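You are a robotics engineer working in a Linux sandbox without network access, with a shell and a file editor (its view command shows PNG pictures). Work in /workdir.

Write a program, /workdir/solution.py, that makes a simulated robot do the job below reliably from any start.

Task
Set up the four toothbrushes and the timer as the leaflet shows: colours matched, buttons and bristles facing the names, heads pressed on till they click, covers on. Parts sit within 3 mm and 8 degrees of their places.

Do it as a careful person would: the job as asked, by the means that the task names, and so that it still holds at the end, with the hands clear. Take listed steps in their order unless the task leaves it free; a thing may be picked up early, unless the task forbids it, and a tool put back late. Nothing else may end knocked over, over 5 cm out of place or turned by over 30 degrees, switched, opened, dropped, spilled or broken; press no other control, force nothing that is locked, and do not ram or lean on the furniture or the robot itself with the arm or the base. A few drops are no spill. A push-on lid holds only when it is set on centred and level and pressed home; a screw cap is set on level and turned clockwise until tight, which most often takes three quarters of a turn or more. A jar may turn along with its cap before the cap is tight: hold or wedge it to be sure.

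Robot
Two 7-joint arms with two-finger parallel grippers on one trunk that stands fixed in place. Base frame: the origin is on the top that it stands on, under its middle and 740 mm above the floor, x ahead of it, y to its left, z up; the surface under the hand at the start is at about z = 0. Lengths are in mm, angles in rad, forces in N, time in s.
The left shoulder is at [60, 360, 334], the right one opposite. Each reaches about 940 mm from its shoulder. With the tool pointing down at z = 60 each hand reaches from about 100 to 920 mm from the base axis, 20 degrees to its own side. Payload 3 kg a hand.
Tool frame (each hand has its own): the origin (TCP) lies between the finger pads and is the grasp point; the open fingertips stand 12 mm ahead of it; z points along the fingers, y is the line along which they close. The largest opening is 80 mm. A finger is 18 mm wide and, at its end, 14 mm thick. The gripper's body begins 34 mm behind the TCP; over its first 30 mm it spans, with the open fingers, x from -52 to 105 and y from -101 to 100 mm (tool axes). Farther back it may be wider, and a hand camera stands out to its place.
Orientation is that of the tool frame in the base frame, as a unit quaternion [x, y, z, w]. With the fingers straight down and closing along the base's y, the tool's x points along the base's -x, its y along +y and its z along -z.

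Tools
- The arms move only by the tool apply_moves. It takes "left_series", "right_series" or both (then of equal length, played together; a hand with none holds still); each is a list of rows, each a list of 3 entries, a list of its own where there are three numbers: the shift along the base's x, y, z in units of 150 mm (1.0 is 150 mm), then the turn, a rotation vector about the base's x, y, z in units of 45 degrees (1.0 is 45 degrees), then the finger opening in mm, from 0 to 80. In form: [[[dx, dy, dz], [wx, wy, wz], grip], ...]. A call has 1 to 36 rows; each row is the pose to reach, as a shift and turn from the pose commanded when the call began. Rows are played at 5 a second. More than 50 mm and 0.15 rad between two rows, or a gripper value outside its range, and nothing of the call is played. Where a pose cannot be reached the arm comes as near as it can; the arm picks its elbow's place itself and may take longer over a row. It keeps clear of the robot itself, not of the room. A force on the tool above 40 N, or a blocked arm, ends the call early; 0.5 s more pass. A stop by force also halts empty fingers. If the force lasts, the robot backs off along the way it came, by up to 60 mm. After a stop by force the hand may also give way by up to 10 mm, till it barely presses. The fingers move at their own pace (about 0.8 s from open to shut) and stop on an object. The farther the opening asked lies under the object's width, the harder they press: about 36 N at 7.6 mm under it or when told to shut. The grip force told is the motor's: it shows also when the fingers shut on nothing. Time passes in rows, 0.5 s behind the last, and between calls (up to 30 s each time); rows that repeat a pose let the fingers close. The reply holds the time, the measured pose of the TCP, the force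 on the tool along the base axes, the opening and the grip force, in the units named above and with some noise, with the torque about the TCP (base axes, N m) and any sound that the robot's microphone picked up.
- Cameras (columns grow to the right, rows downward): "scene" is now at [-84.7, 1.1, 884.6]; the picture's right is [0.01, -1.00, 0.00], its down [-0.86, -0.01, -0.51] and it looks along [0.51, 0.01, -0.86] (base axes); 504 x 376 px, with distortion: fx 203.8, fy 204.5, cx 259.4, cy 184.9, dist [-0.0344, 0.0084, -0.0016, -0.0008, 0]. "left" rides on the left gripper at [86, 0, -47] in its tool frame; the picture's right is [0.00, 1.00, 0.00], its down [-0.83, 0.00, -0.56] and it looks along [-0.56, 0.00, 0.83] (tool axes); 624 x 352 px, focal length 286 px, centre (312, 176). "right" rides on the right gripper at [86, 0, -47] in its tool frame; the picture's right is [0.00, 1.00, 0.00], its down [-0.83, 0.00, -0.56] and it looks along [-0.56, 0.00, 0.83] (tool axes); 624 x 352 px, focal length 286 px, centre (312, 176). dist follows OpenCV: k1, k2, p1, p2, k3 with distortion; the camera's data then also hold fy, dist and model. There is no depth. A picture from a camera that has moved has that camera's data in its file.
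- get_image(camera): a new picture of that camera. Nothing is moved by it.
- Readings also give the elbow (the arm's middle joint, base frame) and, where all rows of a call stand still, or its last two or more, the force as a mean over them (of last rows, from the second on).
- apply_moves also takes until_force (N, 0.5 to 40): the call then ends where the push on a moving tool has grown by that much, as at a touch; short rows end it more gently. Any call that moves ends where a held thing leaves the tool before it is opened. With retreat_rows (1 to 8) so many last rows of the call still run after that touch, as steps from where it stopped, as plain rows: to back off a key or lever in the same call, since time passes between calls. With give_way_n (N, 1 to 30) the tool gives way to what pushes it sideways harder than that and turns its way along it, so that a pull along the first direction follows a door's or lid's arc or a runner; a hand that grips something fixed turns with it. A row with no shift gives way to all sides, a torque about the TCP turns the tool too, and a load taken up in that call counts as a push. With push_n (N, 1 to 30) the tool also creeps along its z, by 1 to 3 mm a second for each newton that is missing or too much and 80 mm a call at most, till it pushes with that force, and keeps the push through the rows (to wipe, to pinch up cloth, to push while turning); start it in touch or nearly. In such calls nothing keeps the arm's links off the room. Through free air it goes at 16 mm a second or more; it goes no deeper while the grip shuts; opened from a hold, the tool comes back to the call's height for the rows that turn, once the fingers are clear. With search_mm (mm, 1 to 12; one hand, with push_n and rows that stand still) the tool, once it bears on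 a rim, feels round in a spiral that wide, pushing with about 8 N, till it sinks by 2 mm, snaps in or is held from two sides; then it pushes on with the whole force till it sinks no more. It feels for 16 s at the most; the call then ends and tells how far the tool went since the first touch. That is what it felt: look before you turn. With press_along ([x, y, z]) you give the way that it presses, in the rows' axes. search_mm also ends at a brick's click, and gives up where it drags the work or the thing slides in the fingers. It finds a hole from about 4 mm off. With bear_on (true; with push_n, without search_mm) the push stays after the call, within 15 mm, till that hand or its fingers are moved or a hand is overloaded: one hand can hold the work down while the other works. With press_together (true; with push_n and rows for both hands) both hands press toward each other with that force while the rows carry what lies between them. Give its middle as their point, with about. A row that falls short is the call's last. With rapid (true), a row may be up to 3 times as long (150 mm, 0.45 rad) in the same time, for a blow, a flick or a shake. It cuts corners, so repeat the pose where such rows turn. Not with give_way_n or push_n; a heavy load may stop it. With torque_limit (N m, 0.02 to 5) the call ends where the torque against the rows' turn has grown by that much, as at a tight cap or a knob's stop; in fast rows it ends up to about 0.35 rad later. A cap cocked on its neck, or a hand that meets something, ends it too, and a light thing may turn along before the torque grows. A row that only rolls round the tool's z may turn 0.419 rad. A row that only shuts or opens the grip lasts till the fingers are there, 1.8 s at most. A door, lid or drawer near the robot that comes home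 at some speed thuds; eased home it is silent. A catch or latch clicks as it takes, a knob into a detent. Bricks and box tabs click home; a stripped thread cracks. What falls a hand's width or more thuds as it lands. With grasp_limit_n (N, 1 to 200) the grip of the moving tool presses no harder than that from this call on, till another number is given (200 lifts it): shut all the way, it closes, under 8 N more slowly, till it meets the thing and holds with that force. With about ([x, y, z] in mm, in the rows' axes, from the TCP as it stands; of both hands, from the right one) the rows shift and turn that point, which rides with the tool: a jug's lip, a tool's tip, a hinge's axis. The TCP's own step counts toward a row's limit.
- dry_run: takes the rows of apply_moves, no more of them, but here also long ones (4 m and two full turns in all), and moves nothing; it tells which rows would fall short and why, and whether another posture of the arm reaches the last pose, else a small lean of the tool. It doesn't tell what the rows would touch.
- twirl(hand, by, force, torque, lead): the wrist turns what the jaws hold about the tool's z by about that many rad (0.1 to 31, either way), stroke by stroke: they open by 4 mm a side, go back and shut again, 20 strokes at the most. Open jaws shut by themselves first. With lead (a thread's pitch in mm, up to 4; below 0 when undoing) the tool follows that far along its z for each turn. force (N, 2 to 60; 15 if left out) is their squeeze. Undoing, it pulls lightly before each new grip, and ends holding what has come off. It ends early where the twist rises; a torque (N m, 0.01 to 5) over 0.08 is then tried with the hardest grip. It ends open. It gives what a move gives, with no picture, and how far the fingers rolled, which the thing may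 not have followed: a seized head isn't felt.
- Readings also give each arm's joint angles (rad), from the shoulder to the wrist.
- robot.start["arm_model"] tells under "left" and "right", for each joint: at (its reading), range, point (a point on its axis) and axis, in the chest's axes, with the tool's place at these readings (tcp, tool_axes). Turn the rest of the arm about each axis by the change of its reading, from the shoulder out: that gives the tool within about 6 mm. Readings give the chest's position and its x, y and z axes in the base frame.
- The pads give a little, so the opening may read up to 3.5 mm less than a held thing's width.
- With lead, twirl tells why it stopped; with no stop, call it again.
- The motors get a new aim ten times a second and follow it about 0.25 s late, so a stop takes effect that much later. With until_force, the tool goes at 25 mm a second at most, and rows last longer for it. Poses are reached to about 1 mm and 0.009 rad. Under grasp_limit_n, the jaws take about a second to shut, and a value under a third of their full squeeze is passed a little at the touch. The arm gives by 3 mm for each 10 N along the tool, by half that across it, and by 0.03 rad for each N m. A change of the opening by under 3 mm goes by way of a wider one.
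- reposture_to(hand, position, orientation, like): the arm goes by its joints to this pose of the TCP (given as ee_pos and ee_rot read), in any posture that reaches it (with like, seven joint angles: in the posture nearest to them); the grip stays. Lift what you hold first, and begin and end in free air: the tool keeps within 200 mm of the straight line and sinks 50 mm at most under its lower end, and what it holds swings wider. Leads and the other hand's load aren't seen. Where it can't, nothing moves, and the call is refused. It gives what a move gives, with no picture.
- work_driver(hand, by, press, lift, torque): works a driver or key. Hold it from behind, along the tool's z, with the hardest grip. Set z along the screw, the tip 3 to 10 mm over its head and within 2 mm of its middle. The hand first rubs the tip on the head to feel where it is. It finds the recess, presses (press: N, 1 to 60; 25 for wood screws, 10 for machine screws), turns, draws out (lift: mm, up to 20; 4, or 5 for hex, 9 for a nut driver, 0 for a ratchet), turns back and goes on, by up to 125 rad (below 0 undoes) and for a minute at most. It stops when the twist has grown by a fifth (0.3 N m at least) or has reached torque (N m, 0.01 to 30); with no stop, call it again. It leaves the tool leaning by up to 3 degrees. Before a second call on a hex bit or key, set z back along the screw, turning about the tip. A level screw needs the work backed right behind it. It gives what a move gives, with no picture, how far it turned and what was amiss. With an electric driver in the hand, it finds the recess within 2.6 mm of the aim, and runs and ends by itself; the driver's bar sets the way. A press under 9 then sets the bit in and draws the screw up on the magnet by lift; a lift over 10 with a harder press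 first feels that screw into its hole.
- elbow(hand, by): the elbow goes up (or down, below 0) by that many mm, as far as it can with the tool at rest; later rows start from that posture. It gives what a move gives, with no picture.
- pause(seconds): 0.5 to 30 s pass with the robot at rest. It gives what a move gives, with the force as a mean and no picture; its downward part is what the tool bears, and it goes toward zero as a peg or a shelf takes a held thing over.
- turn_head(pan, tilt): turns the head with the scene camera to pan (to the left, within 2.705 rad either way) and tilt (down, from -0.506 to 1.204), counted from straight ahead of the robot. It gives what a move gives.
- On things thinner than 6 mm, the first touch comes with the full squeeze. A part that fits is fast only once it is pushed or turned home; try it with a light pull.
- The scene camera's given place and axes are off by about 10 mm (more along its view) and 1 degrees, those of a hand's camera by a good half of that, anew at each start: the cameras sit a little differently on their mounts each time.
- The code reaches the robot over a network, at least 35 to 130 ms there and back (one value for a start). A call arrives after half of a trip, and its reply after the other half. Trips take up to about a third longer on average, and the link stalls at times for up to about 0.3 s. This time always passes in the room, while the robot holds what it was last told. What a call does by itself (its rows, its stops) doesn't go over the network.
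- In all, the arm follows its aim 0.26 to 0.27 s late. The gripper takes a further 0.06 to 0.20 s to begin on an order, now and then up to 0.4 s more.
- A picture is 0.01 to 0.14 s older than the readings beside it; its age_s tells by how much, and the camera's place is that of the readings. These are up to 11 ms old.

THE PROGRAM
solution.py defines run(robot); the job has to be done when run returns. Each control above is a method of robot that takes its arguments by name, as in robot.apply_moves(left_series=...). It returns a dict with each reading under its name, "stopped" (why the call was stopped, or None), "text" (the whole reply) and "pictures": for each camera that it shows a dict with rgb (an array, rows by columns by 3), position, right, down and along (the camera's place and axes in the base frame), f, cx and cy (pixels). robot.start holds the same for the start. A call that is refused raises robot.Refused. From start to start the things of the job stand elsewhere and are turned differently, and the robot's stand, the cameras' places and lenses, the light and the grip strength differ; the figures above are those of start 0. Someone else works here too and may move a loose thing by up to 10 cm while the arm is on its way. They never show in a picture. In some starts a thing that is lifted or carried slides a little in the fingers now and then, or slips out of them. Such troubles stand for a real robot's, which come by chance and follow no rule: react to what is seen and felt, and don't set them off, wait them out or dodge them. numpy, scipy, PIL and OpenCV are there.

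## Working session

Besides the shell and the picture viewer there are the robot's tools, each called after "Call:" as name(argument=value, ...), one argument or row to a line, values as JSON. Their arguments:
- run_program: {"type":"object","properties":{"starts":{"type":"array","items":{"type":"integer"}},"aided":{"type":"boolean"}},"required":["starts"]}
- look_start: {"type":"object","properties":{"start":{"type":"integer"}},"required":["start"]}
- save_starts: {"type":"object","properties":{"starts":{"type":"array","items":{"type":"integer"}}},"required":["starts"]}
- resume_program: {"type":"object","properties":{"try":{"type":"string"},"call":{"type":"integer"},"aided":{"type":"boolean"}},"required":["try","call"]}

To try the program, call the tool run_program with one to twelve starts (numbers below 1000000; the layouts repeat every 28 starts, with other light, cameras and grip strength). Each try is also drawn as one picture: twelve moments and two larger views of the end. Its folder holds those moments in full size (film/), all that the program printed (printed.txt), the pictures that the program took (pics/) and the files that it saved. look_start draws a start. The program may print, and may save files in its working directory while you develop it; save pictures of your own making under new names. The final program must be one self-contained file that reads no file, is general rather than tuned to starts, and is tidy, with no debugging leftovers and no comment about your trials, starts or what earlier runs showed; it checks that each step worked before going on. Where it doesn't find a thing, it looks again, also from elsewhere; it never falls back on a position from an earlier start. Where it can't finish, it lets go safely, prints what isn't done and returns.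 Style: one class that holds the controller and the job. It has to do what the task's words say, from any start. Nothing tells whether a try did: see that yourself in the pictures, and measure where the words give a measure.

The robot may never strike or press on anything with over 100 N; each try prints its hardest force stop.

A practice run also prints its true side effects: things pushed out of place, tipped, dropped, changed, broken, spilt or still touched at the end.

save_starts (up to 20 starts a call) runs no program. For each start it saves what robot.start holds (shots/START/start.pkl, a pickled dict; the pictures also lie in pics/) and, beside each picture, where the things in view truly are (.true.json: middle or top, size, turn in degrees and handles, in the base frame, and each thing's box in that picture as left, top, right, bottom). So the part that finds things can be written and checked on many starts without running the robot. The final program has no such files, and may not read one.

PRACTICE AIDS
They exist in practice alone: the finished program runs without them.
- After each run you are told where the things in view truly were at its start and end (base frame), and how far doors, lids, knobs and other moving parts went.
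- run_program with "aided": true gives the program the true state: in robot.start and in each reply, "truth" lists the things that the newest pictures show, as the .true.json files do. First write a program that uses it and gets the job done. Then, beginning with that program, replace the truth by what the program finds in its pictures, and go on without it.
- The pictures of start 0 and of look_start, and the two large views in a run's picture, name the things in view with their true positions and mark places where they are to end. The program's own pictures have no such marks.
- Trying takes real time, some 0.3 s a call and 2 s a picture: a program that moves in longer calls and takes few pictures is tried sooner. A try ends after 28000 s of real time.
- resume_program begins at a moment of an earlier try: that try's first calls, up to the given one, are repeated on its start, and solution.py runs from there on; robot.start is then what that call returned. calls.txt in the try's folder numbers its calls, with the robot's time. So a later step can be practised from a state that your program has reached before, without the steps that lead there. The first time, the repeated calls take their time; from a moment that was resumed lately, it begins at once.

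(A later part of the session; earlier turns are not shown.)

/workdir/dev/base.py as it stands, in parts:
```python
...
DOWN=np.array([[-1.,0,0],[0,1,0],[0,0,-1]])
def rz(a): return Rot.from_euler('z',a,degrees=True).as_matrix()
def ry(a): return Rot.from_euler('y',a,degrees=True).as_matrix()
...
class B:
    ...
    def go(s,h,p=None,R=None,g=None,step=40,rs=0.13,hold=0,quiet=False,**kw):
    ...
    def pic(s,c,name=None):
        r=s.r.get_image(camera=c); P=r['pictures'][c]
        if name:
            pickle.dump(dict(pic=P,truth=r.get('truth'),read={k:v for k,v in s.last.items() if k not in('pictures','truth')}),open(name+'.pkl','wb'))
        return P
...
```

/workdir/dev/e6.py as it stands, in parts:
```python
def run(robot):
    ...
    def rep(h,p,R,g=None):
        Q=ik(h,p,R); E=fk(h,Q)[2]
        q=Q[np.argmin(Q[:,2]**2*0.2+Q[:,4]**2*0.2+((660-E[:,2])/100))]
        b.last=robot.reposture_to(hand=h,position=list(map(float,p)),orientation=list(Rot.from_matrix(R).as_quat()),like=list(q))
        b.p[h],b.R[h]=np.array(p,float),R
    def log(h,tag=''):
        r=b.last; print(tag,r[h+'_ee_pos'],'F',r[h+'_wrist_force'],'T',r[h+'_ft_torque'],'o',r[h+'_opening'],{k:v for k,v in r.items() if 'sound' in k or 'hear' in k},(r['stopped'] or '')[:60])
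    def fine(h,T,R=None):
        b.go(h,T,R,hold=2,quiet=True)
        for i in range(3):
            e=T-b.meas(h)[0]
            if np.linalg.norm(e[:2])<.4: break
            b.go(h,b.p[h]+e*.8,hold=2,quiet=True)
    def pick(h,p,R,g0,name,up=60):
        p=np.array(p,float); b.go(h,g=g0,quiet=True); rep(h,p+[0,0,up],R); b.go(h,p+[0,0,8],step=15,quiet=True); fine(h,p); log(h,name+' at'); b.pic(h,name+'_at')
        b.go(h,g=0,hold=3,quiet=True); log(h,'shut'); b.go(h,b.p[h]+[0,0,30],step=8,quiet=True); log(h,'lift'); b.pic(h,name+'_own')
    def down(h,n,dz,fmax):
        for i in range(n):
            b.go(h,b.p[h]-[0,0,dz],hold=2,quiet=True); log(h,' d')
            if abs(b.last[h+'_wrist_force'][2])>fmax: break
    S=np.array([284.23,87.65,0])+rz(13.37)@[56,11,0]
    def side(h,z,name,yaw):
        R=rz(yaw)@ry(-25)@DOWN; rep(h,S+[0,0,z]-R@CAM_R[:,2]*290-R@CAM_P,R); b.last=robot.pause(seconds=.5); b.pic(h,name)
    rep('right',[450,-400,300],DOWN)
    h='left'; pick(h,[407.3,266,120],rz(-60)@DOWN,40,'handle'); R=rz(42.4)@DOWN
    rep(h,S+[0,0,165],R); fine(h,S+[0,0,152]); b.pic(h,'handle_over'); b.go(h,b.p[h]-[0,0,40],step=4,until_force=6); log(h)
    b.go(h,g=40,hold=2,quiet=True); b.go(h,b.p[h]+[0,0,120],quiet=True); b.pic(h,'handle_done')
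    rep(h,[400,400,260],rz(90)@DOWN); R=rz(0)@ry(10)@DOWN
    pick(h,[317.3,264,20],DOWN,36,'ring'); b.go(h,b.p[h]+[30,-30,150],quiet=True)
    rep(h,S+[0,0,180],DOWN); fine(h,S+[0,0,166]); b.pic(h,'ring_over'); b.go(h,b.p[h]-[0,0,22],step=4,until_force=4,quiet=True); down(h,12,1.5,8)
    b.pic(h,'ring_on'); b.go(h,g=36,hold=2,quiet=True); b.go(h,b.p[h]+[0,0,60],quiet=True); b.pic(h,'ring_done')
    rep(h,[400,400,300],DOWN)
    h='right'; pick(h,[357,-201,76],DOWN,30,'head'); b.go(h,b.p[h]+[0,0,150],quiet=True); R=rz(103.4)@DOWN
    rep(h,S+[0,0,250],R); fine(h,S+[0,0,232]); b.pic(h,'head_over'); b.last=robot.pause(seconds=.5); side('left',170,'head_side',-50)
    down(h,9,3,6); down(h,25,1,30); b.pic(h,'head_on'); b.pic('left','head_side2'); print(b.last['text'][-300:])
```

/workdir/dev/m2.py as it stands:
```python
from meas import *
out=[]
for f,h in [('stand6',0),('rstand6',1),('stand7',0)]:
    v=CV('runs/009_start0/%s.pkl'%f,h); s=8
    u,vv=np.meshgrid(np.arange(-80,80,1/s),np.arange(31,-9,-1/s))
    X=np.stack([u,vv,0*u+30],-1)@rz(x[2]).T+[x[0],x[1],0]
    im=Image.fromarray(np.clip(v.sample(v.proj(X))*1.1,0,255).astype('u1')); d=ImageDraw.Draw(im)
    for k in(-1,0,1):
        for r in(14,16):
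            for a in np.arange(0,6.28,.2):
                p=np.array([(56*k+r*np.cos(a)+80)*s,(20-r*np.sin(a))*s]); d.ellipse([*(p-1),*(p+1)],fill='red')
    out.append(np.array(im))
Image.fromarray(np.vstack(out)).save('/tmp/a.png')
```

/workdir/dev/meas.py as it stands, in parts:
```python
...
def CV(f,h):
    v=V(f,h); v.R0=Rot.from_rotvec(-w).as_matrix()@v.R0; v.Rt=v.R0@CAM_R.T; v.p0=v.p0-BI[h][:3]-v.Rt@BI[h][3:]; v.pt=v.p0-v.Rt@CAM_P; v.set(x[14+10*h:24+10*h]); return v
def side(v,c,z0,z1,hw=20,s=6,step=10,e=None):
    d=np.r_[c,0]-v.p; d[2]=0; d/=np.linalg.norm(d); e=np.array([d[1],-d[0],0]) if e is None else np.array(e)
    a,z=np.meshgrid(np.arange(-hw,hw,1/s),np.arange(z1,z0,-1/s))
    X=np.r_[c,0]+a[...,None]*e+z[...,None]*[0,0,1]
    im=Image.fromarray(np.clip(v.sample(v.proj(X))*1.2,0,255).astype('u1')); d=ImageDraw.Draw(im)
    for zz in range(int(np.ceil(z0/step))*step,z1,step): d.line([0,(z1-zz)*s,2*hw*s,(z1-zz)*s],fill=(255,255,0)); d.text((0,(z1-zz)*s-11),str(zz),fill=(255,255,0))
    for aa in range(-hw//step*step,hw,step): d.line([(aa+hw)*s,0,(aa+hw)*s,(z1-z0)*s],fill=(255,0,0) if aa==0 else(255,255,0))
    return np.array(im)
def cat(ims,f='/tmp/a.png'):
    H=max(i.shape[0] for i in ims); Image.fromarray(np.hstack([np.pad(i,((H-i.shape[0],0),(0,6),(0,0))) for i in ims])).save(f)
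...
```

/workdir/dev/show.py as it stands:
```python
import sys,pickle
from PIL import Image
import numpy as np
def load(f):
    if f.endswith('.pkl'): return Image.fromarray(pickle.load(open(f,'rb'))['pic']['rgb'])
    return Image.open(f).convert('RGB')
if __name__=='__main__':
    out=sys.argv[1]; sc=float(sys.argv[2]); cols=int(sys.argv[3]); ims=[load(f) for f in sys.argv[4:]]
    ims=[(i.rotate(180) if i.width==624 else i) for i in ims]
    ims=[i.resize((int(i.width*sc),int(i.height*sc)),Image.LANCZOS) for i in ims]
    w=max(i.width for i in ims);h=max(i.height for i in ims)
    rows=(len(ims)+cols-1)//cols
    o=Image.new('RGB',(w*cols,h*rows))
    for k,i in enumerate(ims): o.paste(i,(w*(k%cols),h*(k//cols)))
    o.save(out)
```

View /tmp/a.png

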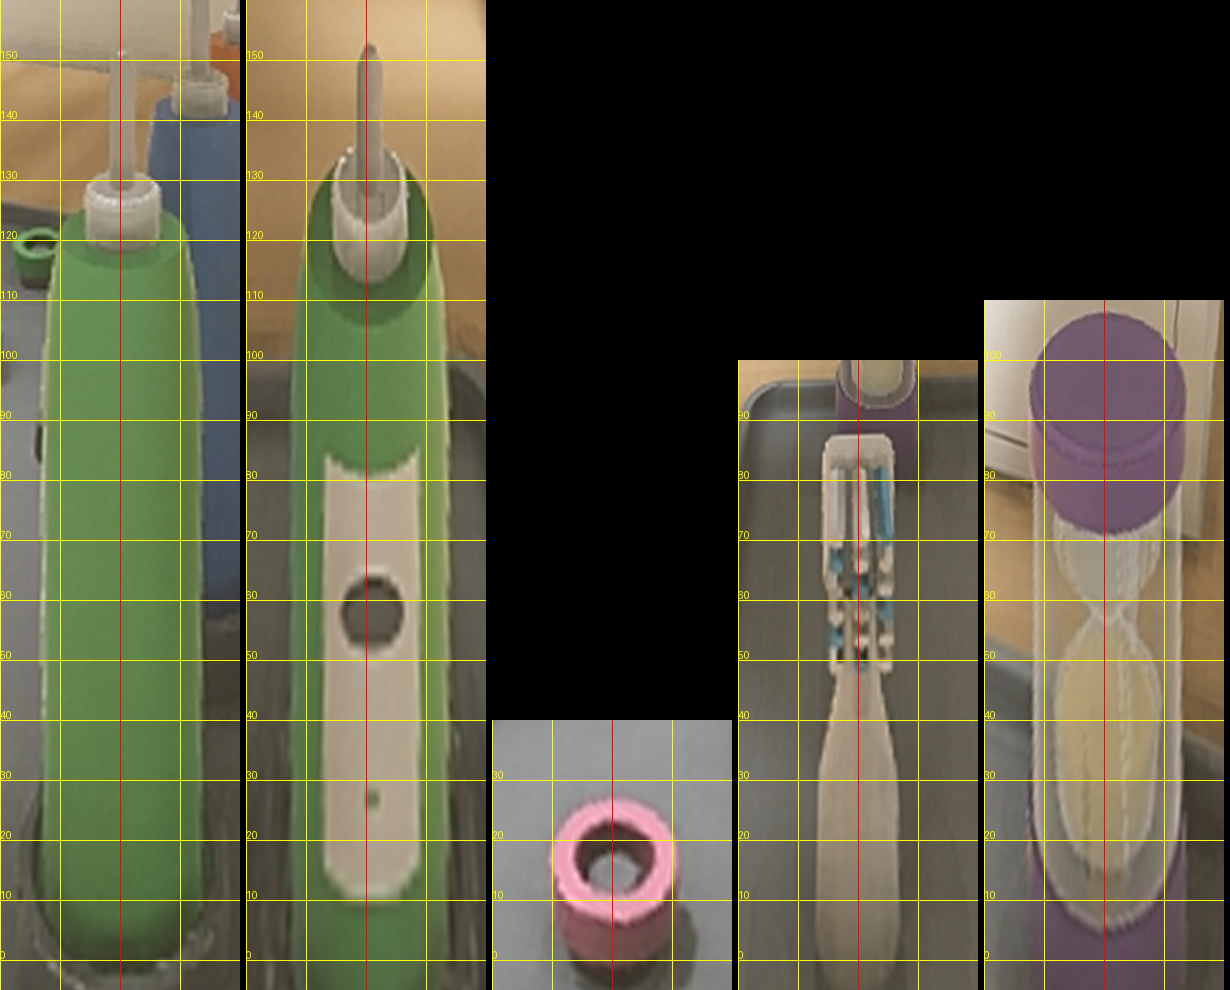

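Call:
run_program(
  starts=[0],
  aided=true,
)

```text
start 0: the program crashed; ended at 25 s after 19 calls; force stops 0; side effects: none; picture: runs/010_start0/film.png
truly, at the start (base frame, mm): stone toothbrush stand middle [284.0, 88.0, 15.0], turned 13.0 degrees; blue toothbrush handle middle [407.0, 321.0, 78.0], turned -89.0 degrees; bristle cover middle [431.0, -126.0, 15.0], turned -151.0 degrees; pink toothbrush handle middle [405.0, 433.0, 78.0], turned -89.0 degrees; bristle cover middle [404.0, -329.0, 19.0], turned 18.0 degrees; green toothbrush handle middle [407.0, 266.0, 78.0], turned -89.0 degrees; bristle cover middle [449.0, -31.0, 15.0], turned 69.0 degrees; orange toothbrush handle middle [406.0, 377.0, 78.0], turned -89.0 degrees; bristle cover middle [286.0, -434.0, 15.0], turned 68.0 degrees; sand timer middle [435.0, -210.0, 51.0], turned -92.0 degrees; brush head middle [355.0, -201.0, 44.0], turned -90.0 degrees; brush head middle [355.0, -257.0, 44.0], turned -90.0 degrees; brush head middle [355.0, -313.0, 44.0], turned -90.0 degrees; brush head middle [355.0, -369.0, 44.0], turned -90.0 degrees; toothbrush leaflet middle [583.0, -7.0, 133.0], turned -89.0 degrees; handle tray middle [361.0, 349.0, 10.0], turned -89.0 degrees
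truly, at the end (base frame, mm): stone toothbrush stand middle [284.0, 88.0, 15.0], turned 13.0 degrees; blue toothbrush handle middle [407.0, 321.0, 78.0], turned -89.0 degrees; blue marker ring middle [316.0, 376.0, 14.0], turned -89.0 degrees; bristle cover middle [431.0, -126.0, 15.0], turned -151.0 degrees; pink toothbrush handle middle [405.0, 433.0, 78.0], turned -89.0 degrees; pink marker ring middle [317.0, 264.0, 14.0], turned -89.0 degrees; bristle cover middle [404.0, -329.0, 19.0], turned 18.0 degrees; green toothbrush handle middle [337.0, 111.0, 82.0], turned 13.0 degrees; green marker ring middle [315.0, 432.0, 14.0], turned -89.0 degrees; bristle cover middle [449.0, -31.0, 15.0], turned 69.0 degrees; orange toothbrush handle middle [406.0, 377.0, 78.0], turned -89.0 degrees; orange marker ring middle [317.0, 320.0, 14.0], turned -89.0 degrees; bristle cover middle [286.0, -434.0, 15.0], turned 68.0 degrees; sand timer middle [435.0, -210.0, 51.0], turned -92.0 degrees; brush head middle [355.0, -201.0, 44.0], turned -90.0 degrees; brush head middle [355.0, -257.0, 44.0], turned -90.0 degrees
handle at [407.2, 266.3, 119.7] F [0.0, 0.2, -0.1] T [0.01, -0.01, -0.02] o 40.0 {} 
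shut [407.2, 266.3, 119.7] F [-0.6, -1.3, -0.4] T [-0.04, 0.01, 0.0] o 23.9 {} 
lift [407.7, 266.1, 150.2] F [-0.5, -0.2, -0.7] T [-0.01, 0.0, -0.01] o 23.9 {} 
STOP stopped in row 9 (left hand): the force on the tool changed by as much as was asked; the commanded pose now lies on the row's line, as far along as the tool got
left t 18.5 pos [337.  110.8 123.9] err [ 0.8 -0.5 11.9] rot [-0.11 -0.04  0.16] F [-1.0, 0.2, 1.0] T [-0.07, -0.03, 0.0] open 23.9 35.7 q [0.665, -0.065, 0.07, 2.815, 0.017, 0.389, 1.461]
 [337.0, 110.8, 123.9] F [-1.0, 0.2, 1.0] T [-0.07, -0.03, 0.0] o 23.9 {} stopped in row 9 (left hand): the force on the tool changed 
Traceback (most recent call last):
  File "solution.py", line 97, in run
    pick(h,[317.3,264,20],DOWN,36,'ring'); b.go(h,b.p[h]+[30,-30,150],quiet=True)
    ~~~~^^^^^^^^^^^^^^^^^^^^^^^^^^^^^^^^^
  File "solution.py", line 83, in pick
    p=np.array(p,float); b.go(h,g=g0,quiet=True); rep(h,p+[0,0,up],R); b.go(h,p+[0,0,8],step=15,quiet=True); fine(h,p); log(h,name+' at'); b.pic(h,name+'_at')
                                                  ~~~^^^^^^^^^^^^^^^^
  File "solution.py", line 72, in rep
    b.last=robot.reposture_to(hand=h,position=list(map(float,p)),orientation=list(Rot.from_matrix(R).as_quat()),like=list(q))
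           ~~~~~~~~~~~~~~~~~~^^^^^^^^^^^^^^^^^^^^^^^^^^^^^^^^^^^^^^^^^^^^^^^^^^^^^^^^^^^^^^^^^^^^^^^^^^^^^^^^^^^^^^^^^^^^^^^^
Refused: it found no way there; nothing moved
```

```bash
cd /workdir; python3 dev/m2.py; python3 - <<'EOF'
s=open('dev/e6.py').read()
s=s.replace("R=rz(0)@ry(10)@DOWN\n    pick(h,[317.3,264,20],DOWN,36,'ring')","R=rz(-20)@ry(20)@DOWN\n    pick(h,[317.3+1,264-.4,20],R,36,'ring')")
s=s.replace("rep(h,S+[0,0,180],DOWN); fine(h,S+[0,0,166])","rep(h,S+[0,0,190],R); fine(h,S+[1,-.4,170])").replace("[0,0,22],step=4","[0,0,24],step=4")
s=s.replace("rep(h,S+[0,0,250],R); fine(h,S+[0,0,232])","rep(h,S+[0,0,250],R); fine(h,S+[0,0,234])")
open('dev/e6.py','w').write(s)
EOF
cat dev/base.py dev/kin.py dev/e6.py > solution.py
```

```text
(no output)
```

View /tmp/a.png

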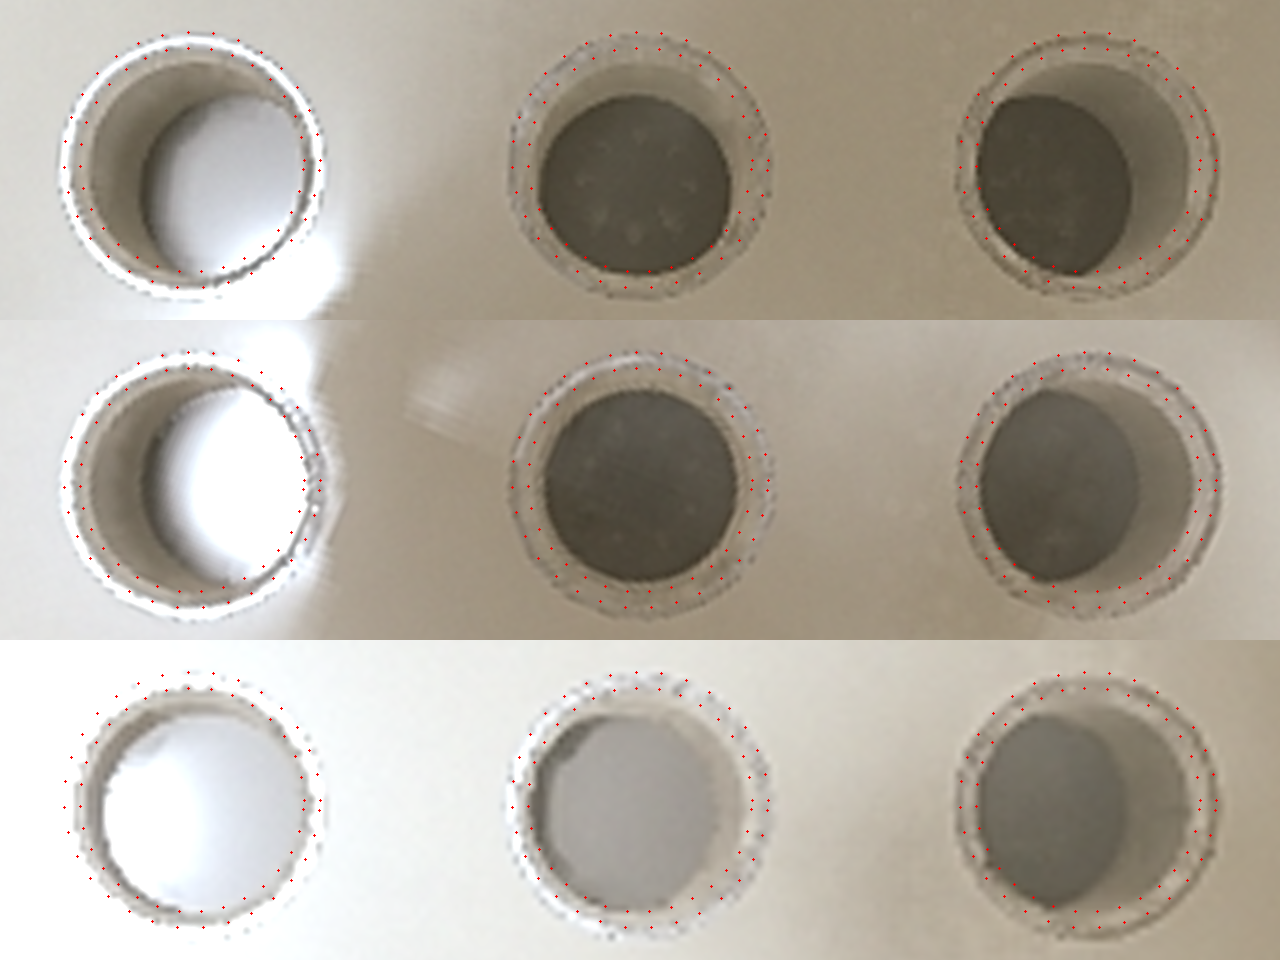

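Call:
run_program(
  starts=[0],
  aided=true,
)

```text
start 0: the program crashed; ended at 85 s after 69 calls; force stops 1, the hardest at 41 N; side effects: brush head is still touched; picture: runs/011_start0/film.png
truly, at the start (base frame, mm): stone toothbrush stand middle [284.0, 88.0, 15.0], turned 13.0 degrees; blue toothbrush handle middle [407.0, 321.0, 78.0], turned -89.0 degrees; bristle cover middle [431.0, -126.0, 15.0], turned -151.0 degrees; pink toothbrush handle middle [405.0, 433.0, 78.0], turned -89.0 degrees; bristle cover middle [404.0, -329.0, 19.0], turned 18.0 degrees; green toothbrush handle middle [407.0, 266.0, 78.0], turned -89.0 degrees; bristle cover middle [449.0, -31.0, 15.0], turned 69.0 degrees; orange toothbrush handle middle [406.0, 377.0, 78.0], turned -89.0 degrees; bristle cover middle [286.0, -434.0, 15.0], turned 68.0 degrees; sand timer middle [435.0, -210.0, 51.0], turned -92.0 degrees; brush head middle [355.0, -201.0, 44.0], turned -90.0 degrees; brush head middle [355.0, -257.0, 44.0], turned -90.0 degrees; brush head middle [355.0, -313.0, 44.0], turned -90.0 degrees; brush head middle [355.0, -369.0, 44.0], turned -90.0 degrees; toothbrush leaflet middle [583.0, -7.0, 133.0], turned -89.0 degrees; handle tray middle [361.0, 349.0, 10.0], turned -89.0 degrees
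truly, at the end (base frame, mm): stone toothbrush stand middle [284.0, 88.0, 15.0], turned 13.0 degrees; blue toothbrush handle middle [406.0, 321.0, 78.0], turned -89.0 degrees; blue marker ring middle [316.0, 375.0, 14.0], turned -89.0 degrees; bristle cover middle [431.0, -126.0, 15.0], turned -151.0 degrees; pink toothbrush handle middle [405.0, 433.0, 78.0], turned -89.0 degrees; pink marker ring middle [337.0, 111.0, 130.0], turned -89.0 degrees; bristle cover middle [404.0, -329.0, 19.0], turned 18.0 degrees; green toothbrush handle middle [336.0, 111.0, 82.0], turned 13.0 degrees; orange toothbrush handle middle [406.0, 377.0, 78.0], turned -89.0 degrees; orange marker ring middle [317.0, 319.0, 14.0], turned -89.0 degrees; bristle cover middle [286.0, -434.0, 15.0], turned 68.0 degrees; sand timer middle [435.0, -210.0, 51.0], turned -92.0 degrees; brush head middle [337.0, 108.0, 203.0], turned 13.0 degrees; brush head middle [355.0, -257.0, 44.0], turned -90.0 degrees; brush head middle [355.0, -313.0, 44.0], turned -90.0 degrees; brush head middle [355.0, -369.0, 44.0], turned -90.0 degrees
319.0, 263.6, 20.7] F [0.2, -0.1, 0.4] T [-0.02, 0.0, -0.03] o 35.7 {} 
shut [319.0, 263.6, 20.7] F [0.1, 0.5, -0.8] T [-0.01, 0.02, 0.02] o 20.0 {} 
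lift [318.7, 262.9, 50.9] F [-0.5, -1.0, 0.0] T [0.0, -0.03, 0.01] o 20.0 {} 
 d [336.4, 110.8, 145.1] F [-0.2, -0.4, -0.2] T [-0.03, 0.01, 0.0] o 20.0 {} 
 d [336.1, 110.8, 143.8] F [0.4, 0.2, -0.5] T [-0.02, -0.02, 0.0] o 20.0 {} 
 d [336.3, 110.9, 141.6] F [0.6, -0.3, 0.7] T [0.0, 0.02, 0.0] o 20.0 {} 
 d [336.6, 110.5, 140.1] F [0.4, 0.9, 0.2] T [-0.02, -0.01, 0.02] o 20.0 {} 
 d [336.8, 110.5, 139.4] F [0.0, -0.1, 1.7] T [0.0, 0.0, 0.01] o 20.0 {} 
 d [336.8, 110.0, 139.1] F [-0.1, -0.4, 6.4] T [0.02, -0.03, -0.01] o 20.0 {} 
 d [337.5, 110.3, 138.9] F [-1.1, -1.0, 7.7] T [-0.04, 0.0, -0.02] o 19.8 {} 
 d [337.9, 109.7, 138.8] F [-0.2, 0.0, 10.2] T [-0.08, 0.01, 0.04] o 19.8 {} 
head at [357.9, -201.7, 75.7] F [0.1, 0.4, -0.4] T [-0.02, 0.03, -0.01] o 30.2 {} 
shut [357.9, -201.7, 75.6] F [0.7, -0.2, -0.1] T [0.01, 0.0, 0.02] o 11.4 {} 
lift [356.7, -201.7, 105.7] F [0.2, -0.1, -0.1] T [0.01, -0.02, 0.0] o 11.4 {} 
Traceback (most recent call last):
  File "solution.py", line 102, in run
    rep(h,S+[0,0,250],R); fine(h,S+[0,0,234]); b.pic(h,'head_over'); b.last=robot.pause(seconds=.5); side('left',170,'head_side',-50)
                                                                                                     ~~~~^^^^^^^^^^^^^^^^^^^^^^^^^^^^
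  File "solution.py", line 91, in side
    R=rz(yaw)@ry(-25)@DOWN; rep(h,S+[0,0,z]-R@CAM_R[:,2]*290-R@CAM_P,R); b.last=robot.pause(seconds=.5); b.pic(h,name)
                            ~~~^^^^^^^^^^^^^^^^^^^^^^^^^^^^^^^^^^^^^^^^
  File "solution.py", line 71, in rep
    q=Q[np.argmin(Q[:,2]**2*0.2+Q[:,4]**2*0.2+((660-E[:,2])/100))]
        ~~~~~~~~~^^^^^^^^^^^^^^^^^^^^^^^^^^^^^^^^^^^^^^^^^^^^^^^^
ValueError: attempt to get argmin of an empty sequence
```

```bash
cd /workdir; R=runs/011_start0; grep -n -i stop $R/printed.txt | cut -c1-200; sed -n 17,24p $R/calls.txt; grep -i -v "apply_moves$\|get_image$\|reposture_to$" $R/calls.txt; python3 dev/show.py /tmp/a.png 0.8 3 $R/handle_{at,over,done}.pkl $R/ring_{at,own,over,on,done}.pkl $R/head_over.pkl
```

```text
4:STOP stopped in row 9 (left hand): the force on the tool changed by as much as was asked; the commanded pose now lies on the row's line, as far along as the tool got
6: [336.6, 111.6, 124.2] F [0.7, -0.3, 0.6] T [-0.05, -0.02, 0.03] o 23.3 {} stopped in row 9 (left hand): the force on the tool changed 
7:STOP stopped in row 3 (left hand): the force on the tool passed its limit at 41 N (the readings are from after the stop); the commanded pose is now the measured one
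17 23.3 s apply_moves
18 24.5 s apply_moves
19 24.5 s get_image
20 26.7 s reposture_to
21 28.3 s apply_moves
22 31.0 s reposture_to
23 32.4 s apply_moves
24 33.6 s apply_moves
69 84.8 s pause
```

View /tmp/a.png

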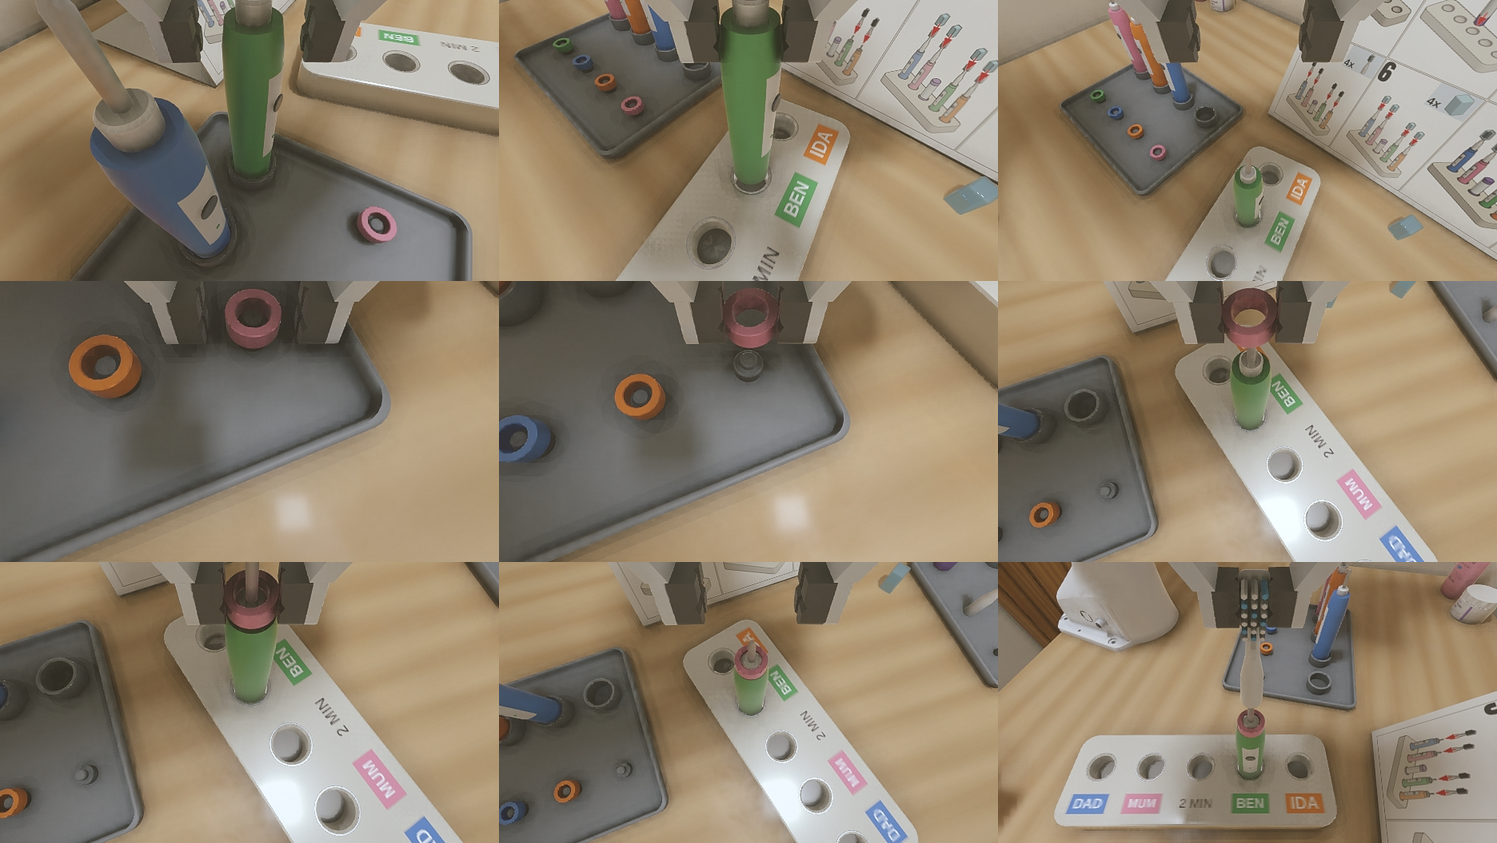

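```bash
cd /workdir; python3 - <<'EOF'
s=open('dev/e6.py').read()
s=s[:s.index("    rep('right',[450,-400,300],DOWN)")]+'''    h='right'; b.g[h]=0; R=rz(103.4)@DOWN
    Rl=rz(-100)@ry(-25)@DOWN
    for hh in ('left',):
        try: rep(hh,[430,330,290],rz(-110)@ry(-10)@DOWN); b.last=robot.pause(seconds=.5); b.pic(hh,'side0')
        except Exception as e: print(e)
    down(h,8,3,6); down(h,16,1,30); b.pic(h,'head_on'); b.pic('left','side1'); print(b.last['text'][-200:])
    b.go(h,b.p[h]+[0,0,8],step=2,hold=2,quiet=True); log(h,'pull'); b.go(h,b.p[h]-[0,0,4],step=2,hold=2,quiet=True); log(h)
    b.go(h,g=30,hold=2,quiet=True); b.go(h,b.p[h]+[0,0,60],quiet=True); b.pic(h,'head_done'); b.pic('left','side2')
    rep(h,[380,-120,250],rz(119)@DOWN)
    pick(h,[431,-126,26],rz(119)@DOWN,32,'cover'); b.go(h,b.p[h]+[0,0,200],quiet=True)
    C=S+rz(13.37)@[0,-0.5-3,0]
    rep(h,C+[0,0,260],R); fine(h,C+[0,0,244]); b.pic(h,'cover_over')
    down(h,11,3,6); down(h,6,1,10); b.pic(h,'cover_on')
    b.go(h,g=32,hold=2,quiet=True); b.go(h,b.p[h]+[0,0,60],quiet=True); b.pic(h,'cover_done'); b.pic('left','side3')
'''
s=s.replace("{k:v for k,v in r.items() if 'sound' in k or 'hear' in k}","{k:v for k,v in r.items() if not k.startswith(('left','right','chest','head pan')) and k not in('t','text','truth','pictures','stopped')} or ''").replace("'T',r[h+'_ft_torque'],","")
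open('dev/e7.py','w').write(s)
EOF
cat dev/base.py dev/kin.py dev/e7.py > solution.py
```

```text
(no output)
```

Call:
resume_program(
  try="011_start0",
  call=69,
  aided=true,
)

```text
start 0: the program ran to its end; ended at 164 s after 72 calls; force stops 1, the hardest at 40 N; side effects: none; picture: runs/012_start0/film.png
truly, at the start (base frame, mm): stone toothbrush stand middle [284.0, 88.0, 15.0], turned 13.0 degrees; blue toothbrush handle middle [407.0, 321.0, 78.0], turned -89.0 degrees; bristle cover middle [431.0, -126.0, 15.0], turned -151.0 degrees; pink toothbrush handle middle [405.0, 433.0, 78.0], turned -89.0 degrees; bristle cover middle [404.0, -329.0, 19.0], turned 18.0 degrees; green toothbrush handle middle [407.0, 266.0, 78.0], turned -89.0 degrees; bristle cover middle [449.0, -31.0, 15.0], turned 69.0 degrees; orange toothbrush handle middle [406.0, 377.0, 78.0], turned -89.0 degrees; bristle cover middle [286.0, -434.0, 15.0], turned 68.0 degrees; sand timer middle [435.0, -210.0, 51.0], turned -92.0 degrees; brush head middle [355.0, -201.0, 44.0], turned -90.0 degrees; brush head middle [355.0, -257.0, 44.0], turned -90.0 degrees; brush head middle [355.0, -313.0, 44.0], turned -90.0 degrees; brush head middle [355.0, -369.0, 44.0], turned -90.0 degrees; toothbrush leaflet middle [583.0, -7.0, 133.0], turned -89.0 degrees; handle tray middle [361.0, 349.0, 10.0], turned -89.0 degrees
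truly, at the end (base frame, mm): stone toothbrush stand middle [284.0, 88.0, 15.0], turned 13.0 degrees; blue toothbrush handle middle [408.0, 321.0, 78.0], turned -87.0 degrees; blue marker ring middle [318.0, 376.0, 14.0], turned -89.0 degrees; bristle cover middle [338.0, 108.0, 201.0], turned -167.0 degrees; pink toothbrush handle middle [407.0, 433.0, 78.0], turned -89.0 degrees; pink marker ring middle [336.0, 111.0, 130.0], turned -89.0 degrees; bristle cover middle [404.0, -329.0, 19.0], turned 18.0 degrees; green toothbrush handle middle [337.0, 111.0, 82.0], turned 13.0 degrees; green marker ring middle [317.0, 432.0, 14.0], turned -89.0 degrees; bristle cover middle [449.0, -31.0, 15.0], turned 69.0 degrees; orange toothbrush handle middle [408.0, 377.0, 78.0], turned -89.0 degrees; orange marker ring middle [319.0, 320.0, 14.0], turned -89.0 degrees; bristle cover middle [286.0, -434.0, 15.0], turned 68.0 degrees; sand timer middle [435.0, -210.0, 51.0], turned -92.0 degrees; brush head middle [337.0, 109.0, 174.0], turned 13.0 degrees; brush head middle [355.0, -257.0, 44.0], turned -90.0 degrees
 112.3, 205.4] F [-2.0, -2.2, 20.7] o 11.7 {'stops so far': '1, the hardest at 40 N'} 
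 d [338.2, 112.1, 205.4] F [-0.9, -1.7, 21.3] o 11.7 {'stops so far': '1, the hardest at 40 N'} 
 d [337.6, 112.0, 205.3] F [-0.6, -2.3, 24.1] o 11.7 {'stops so far': '1, the hardest at 40 N'} 
of: [2.967, -2.967]
chest position: [-0.1, 0.2, 333.9]
chest axes: [[1.0, 0.0, 0.0003], [0.0, 1.0, 0.0001], [-0.0003, -0.0001, 1.0]]
head pan, tilt: [0.014, 1.033]
stops so far: 1, the hardest at 40 N
pull [337.1, 111.3, 205.4] F [-0.3, 0.1, 9.2] o 11.7 {'stops so far': '1, the hardest at 40 N'} 
 [338.1, 112.3, 205.5] F [-1.1, -0.8, 15.0] o 11.7 {'stops so far': '1, the hardest at 40 N'} 
cover at [431.1, -125.2, 25.9] F [0.4, 0.0, -0.1] o 31.4 {'stops so far': '1, the hardest at 40 N'} 
shut [431.1, -125.2, 26.0] F [-0.5, 0.4, -0.6] o 16.3 {'stops so far': '1, the hardest at 40 N'} 
lift [430.1, -126.4, 55.8] F [-0.3, -0.5, -0.8] o 16.3 {'stops so far': '1, the hardest at 40 N'} 
 d [336.7, 108.1, 241.2] F [-0.1, 0.7, 0.3] o 16.3 {'stops so far': '1, the hardest at 40 N'} 
 d [336.7, 108.3, 237.9] F [0.1, -0.5, -0.1] o 16.3 {'stops so far': '1, the hardest at 40 N'} 
 d [336.7, 108.4, 235.4] F [0.7, -1.0, -0.5] o 16.3 {'stops so far': '1, the hardest at 40 N'} 
 d [336.8, 107.4, 232.1] F [0.4, 0.1, 0.2] o 16.3 {'stops so far': '1, the hardest at 40 N'} 
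 d [337.3, 108.0, 228.5] F [-0.6, -0.6, 0.0] o 16.3 {'stops so far': '1, the hardest at 40 N'} 
 d [337.2, 107.9, 225.3] F [-0.1, -0.5, 0.4] o 16.3 {'stops so far': '1, the hardest at 40 N'} 
 d [337.0, 107.6, 222.6] F [-0.3, -0.2, 0.2] o 16.3 {'stops so far': '1, the hardest at 40 N'} 
 d [337.3, 107.5, 219.7] F [0.3, 0.2, -0.1] o 16.3 {'stops so far': '1, the hardest at 40 N'} 
 d [337.4, 107.5, 216.3] F [0.3, 0.6, -0.2] o 16.3 {'stops so far': '1, the hardest at 40 N'} 
 d [337.4, 107.8, 214.6] F [0.0, -0.2, 1.0] o 16.3 {'stops so far': '1, the hardest at 40 N'} 
 d [337.5, 107.8, 212.0] F [-0.1, -0.3, 0.5] o 16.3 {'stops so far': '1, the hardest at 40 N'} 
 d [337.5, 107.9, 212.0] F [0.5, -0.1, 3.0] o 16.3 {'stops so far': '1, the hardest at 40 N'} 
 d [337.7, 108.1, 212.0] F [0.2, -0.6, 4.1] o 16.3 {'stops so far': '1, the hardest at 40 N'} 
 d [337.3, 108.8, 211.9] F [1.0, -1.2, 8.8] o 16.3 {'stops so far': '1, the hardest at 40 N'} 
 d [337.3, 108.8, 211.9] F [-0.1, -0.9, 7.9] o 16.3 {'stops so far': '1, the hardest at 40 N'} 
 d [338.2, 108.7, 211.8] F [-0.9, -0.9, 13.0] o 16.3 {'stops so far': '1, the hardest at 40 N'}
```

```bash
cd /workdir; R=runs/012_start0; head -26 $R/printed.txt | sed "s/'stops so far': '1, the hardest at 40 N'//" | cut -c1-150;  python3 dev/show.py /tmp/a.png 0.8 3 $R/{head_on,head_done,side2,cover_over,cover_on,cover_done}.pkl
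```

```text
 d [336.3, 110.9, 230.5] F [0.0, 0.7, -0.3] o 11.7 {} 
 d [337.1, 110.9, 227.8] F [1.3, 0.0, -0.8] o 11.7 {} 
 d [336.3, 111.1, 225.5] F [0.6, 0.3, -0.5] o 11.7 {} 
 d [336.3, 111.3, 222.1] F [0.0, -0.1, -1.2] o 11.7 {} 
 d [336.3, 111.2, 219.5] F [0.0, -1.3, 2.1] o 11.7 {} 
 d [336.5, 111.5, 218.0] F [-0.3, -1.2, 4.2] o 11.7 {} 
 d [336.5, 111.0, 213.7] F [0.0, 0.5, 3.5] o 11.7 {} 
 d [336.9, 111.2, 212.2] F [-1.0, -0.4, 4.9] o 11.7 {} 
 d [337.1, 112.0, 211.7] F [-0.3, -0.6, 5.4] o 11.7 {} 
 d [337.3, 111.5, 211.4] F [0.0, -0.8, 6.7] o 11.7 {} 
 d [336.9, 111.3, 210.8] F [-0.2, 0.5, 8.9] o 11.7 {} 
 d [336.5, 111.3, 210.0] F [0.3, -1.1, 10.0] o 11.7 {} 
 d [336.6, 111.9, 208.5] F [0.3, 0.0, 7.7] o 11.7 {} 
 d [335.8, 111.8, 207.2] F [0.3, -0.9, 8.2] o 11.7 {} 
 d [336.5, 111.9, 206.4] F [0.0, -1.6, 7.6] o 11.7 {'heard': 'snap', } 
 d [336.7, 112.3, 205.7] F [0.1, -1.0, 8.2] o 11.7 {} 
 d [336.7, 112.1, 205.5] F [-0.2, -0.8, 9.4] o 11.7 {} 
 d [337.1, 111.8, 205.5] F [0.0, -0.9, 11.4] o 11.7 {} 
 d [337.5, 111.6, 205.6] F [-0.1, -1.4, 13.2] o 11.7 {} 
 d [337.3, 111.7, 205.5] F [-0.9, -2.4, 16.5] o 11.7 {} 
 d [337.3, 111.9, 205.5] F [-1.7, -1.9, 19.3] o 11.7 {} 
 d [338.1, 112.3, 205.4] F [-2.0, -2.2, 20.7] o 11.7 {} 
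 d [338.2, 112.1, 205.4] F [-0.9, -1.7, 21.3] o 11.7 {} 
 d [337.6, 112.0, 205.3] F [-0.6, -2.3, 24.1] o 11.7 {} 
of: [2.967, -2.967]
chest position: [-0.1, 0.2, 333.9]
```

View /tmp/a.png

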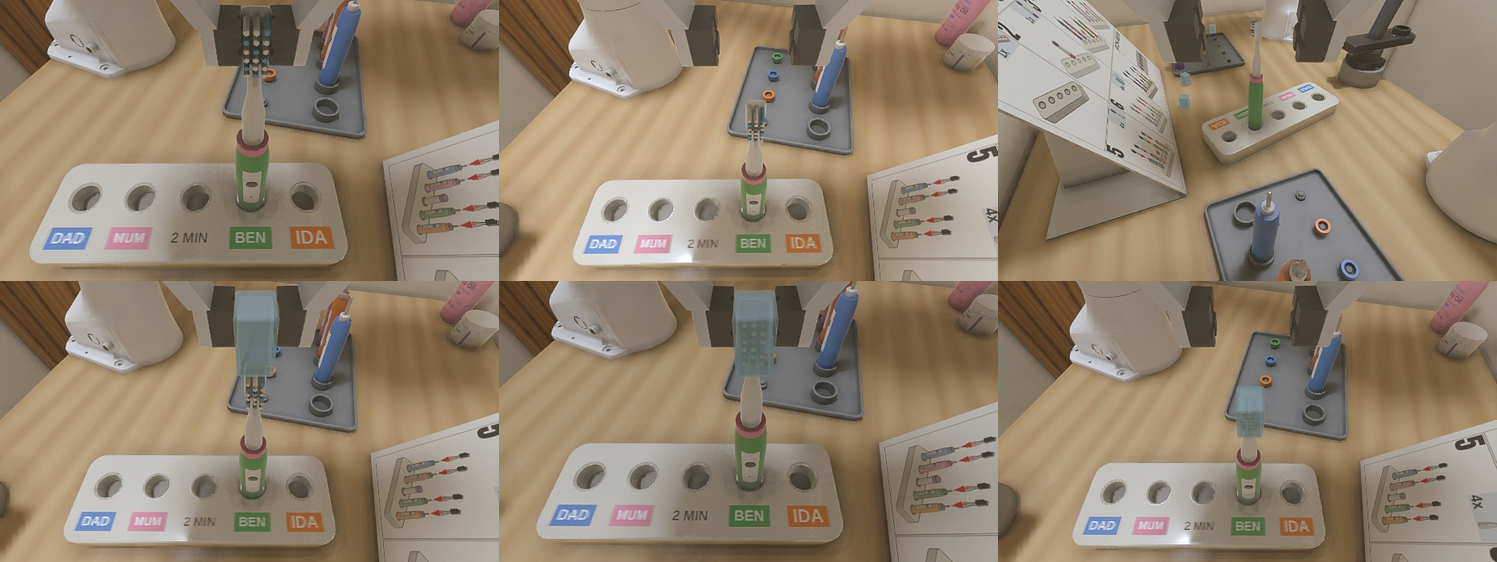

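```bash
cd /workdir; cat > dev/m3.py <<'EOF'
from meas import *
def hit(v,uv,val,ax=2):
    d=v.ray(uv); return (v.p+d*(val-v.p[ax])/d[ax]).round(1)
def tri(a,ua,b,ub):
    A=np.c_[a.ray(ua),-b.ray(ub)]; t=np.linalg.lstsq(A,b.p-a.p,rcond=None)[0]; return (a.p+t[0]*a.ray(ua)).round(1)
v=CV('runs/004_start0/leaf-10.pkl',1); U=lambda x,y,s:np.array([623-x/s,351-y/s])
print('top corners',hit(v,U(55,66,2.2),265),hit(v,U(1292,65,2.2),265))
v=CV('runs/006_start0/head_own.pkl',1)
print('foot',hit(v,U(60,810-510,1.45),0),hit(v,U(540,797-510,1.45),0))
print('cup',hit(v,U(650,878-510,1.45),18),'pin',hit(v,U(535,972-510,1.45),4))
v=CV('runs/006_start0/head_pre.pkl',1)
print('peg',hit(v,U(461,452,1.45),10),hit(v,U(622,451,1.45),10),'rim',hit(v,U(395,200,1.45),19),hit(v,U(500,143,1.45),19))
R6='runs/006_start0/'
a=CV(R6+'cover_0.pkl',0); b=CV(R6+'head_0.pkl',0); c=CV(R6+'head_1.pkl',0)
own=CV(R6+'cover_pre.pkl',1)
im=np.array(Image.fromarray(own.rgb[255:352,170:460]).resize((290*4,97*4),Image.BICUBIC))
o80=CV('runs/009_start0/stand2.pkl',0); im2=np.array(Image.fromarray(o80.rgb[255:352,410:560]).resize((150*5,97*5),Image.BICUBIC))
s2=CV('runs/012_start0/side2.pkl',0)
cat([side(b,[399.6,-161.5],170,270,s=6),side(c,[403.2,-128.3],165,270,s=6),side(CV(R6+'timer_1.pkl',0),[435,-210],-5,105,s=6),im2])
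EOF
python3 dev/m3.py
```

```text
top corners [639.4 209.  265. ] [ 628.1 -205.8  265. ]
foot [487.6 210.2   0. ] [ 491.7 -219.1    0. ]
cup [ 415.3 -284.2   18. ] pin [ 358.3 -202.     4. ]
peg [ 295.5 -200.2   10. ] [ 295.7 -256.9   10. ] rim [ 405.3 -169.9   19. ] [ 445.3 -223.2   19. ]
```

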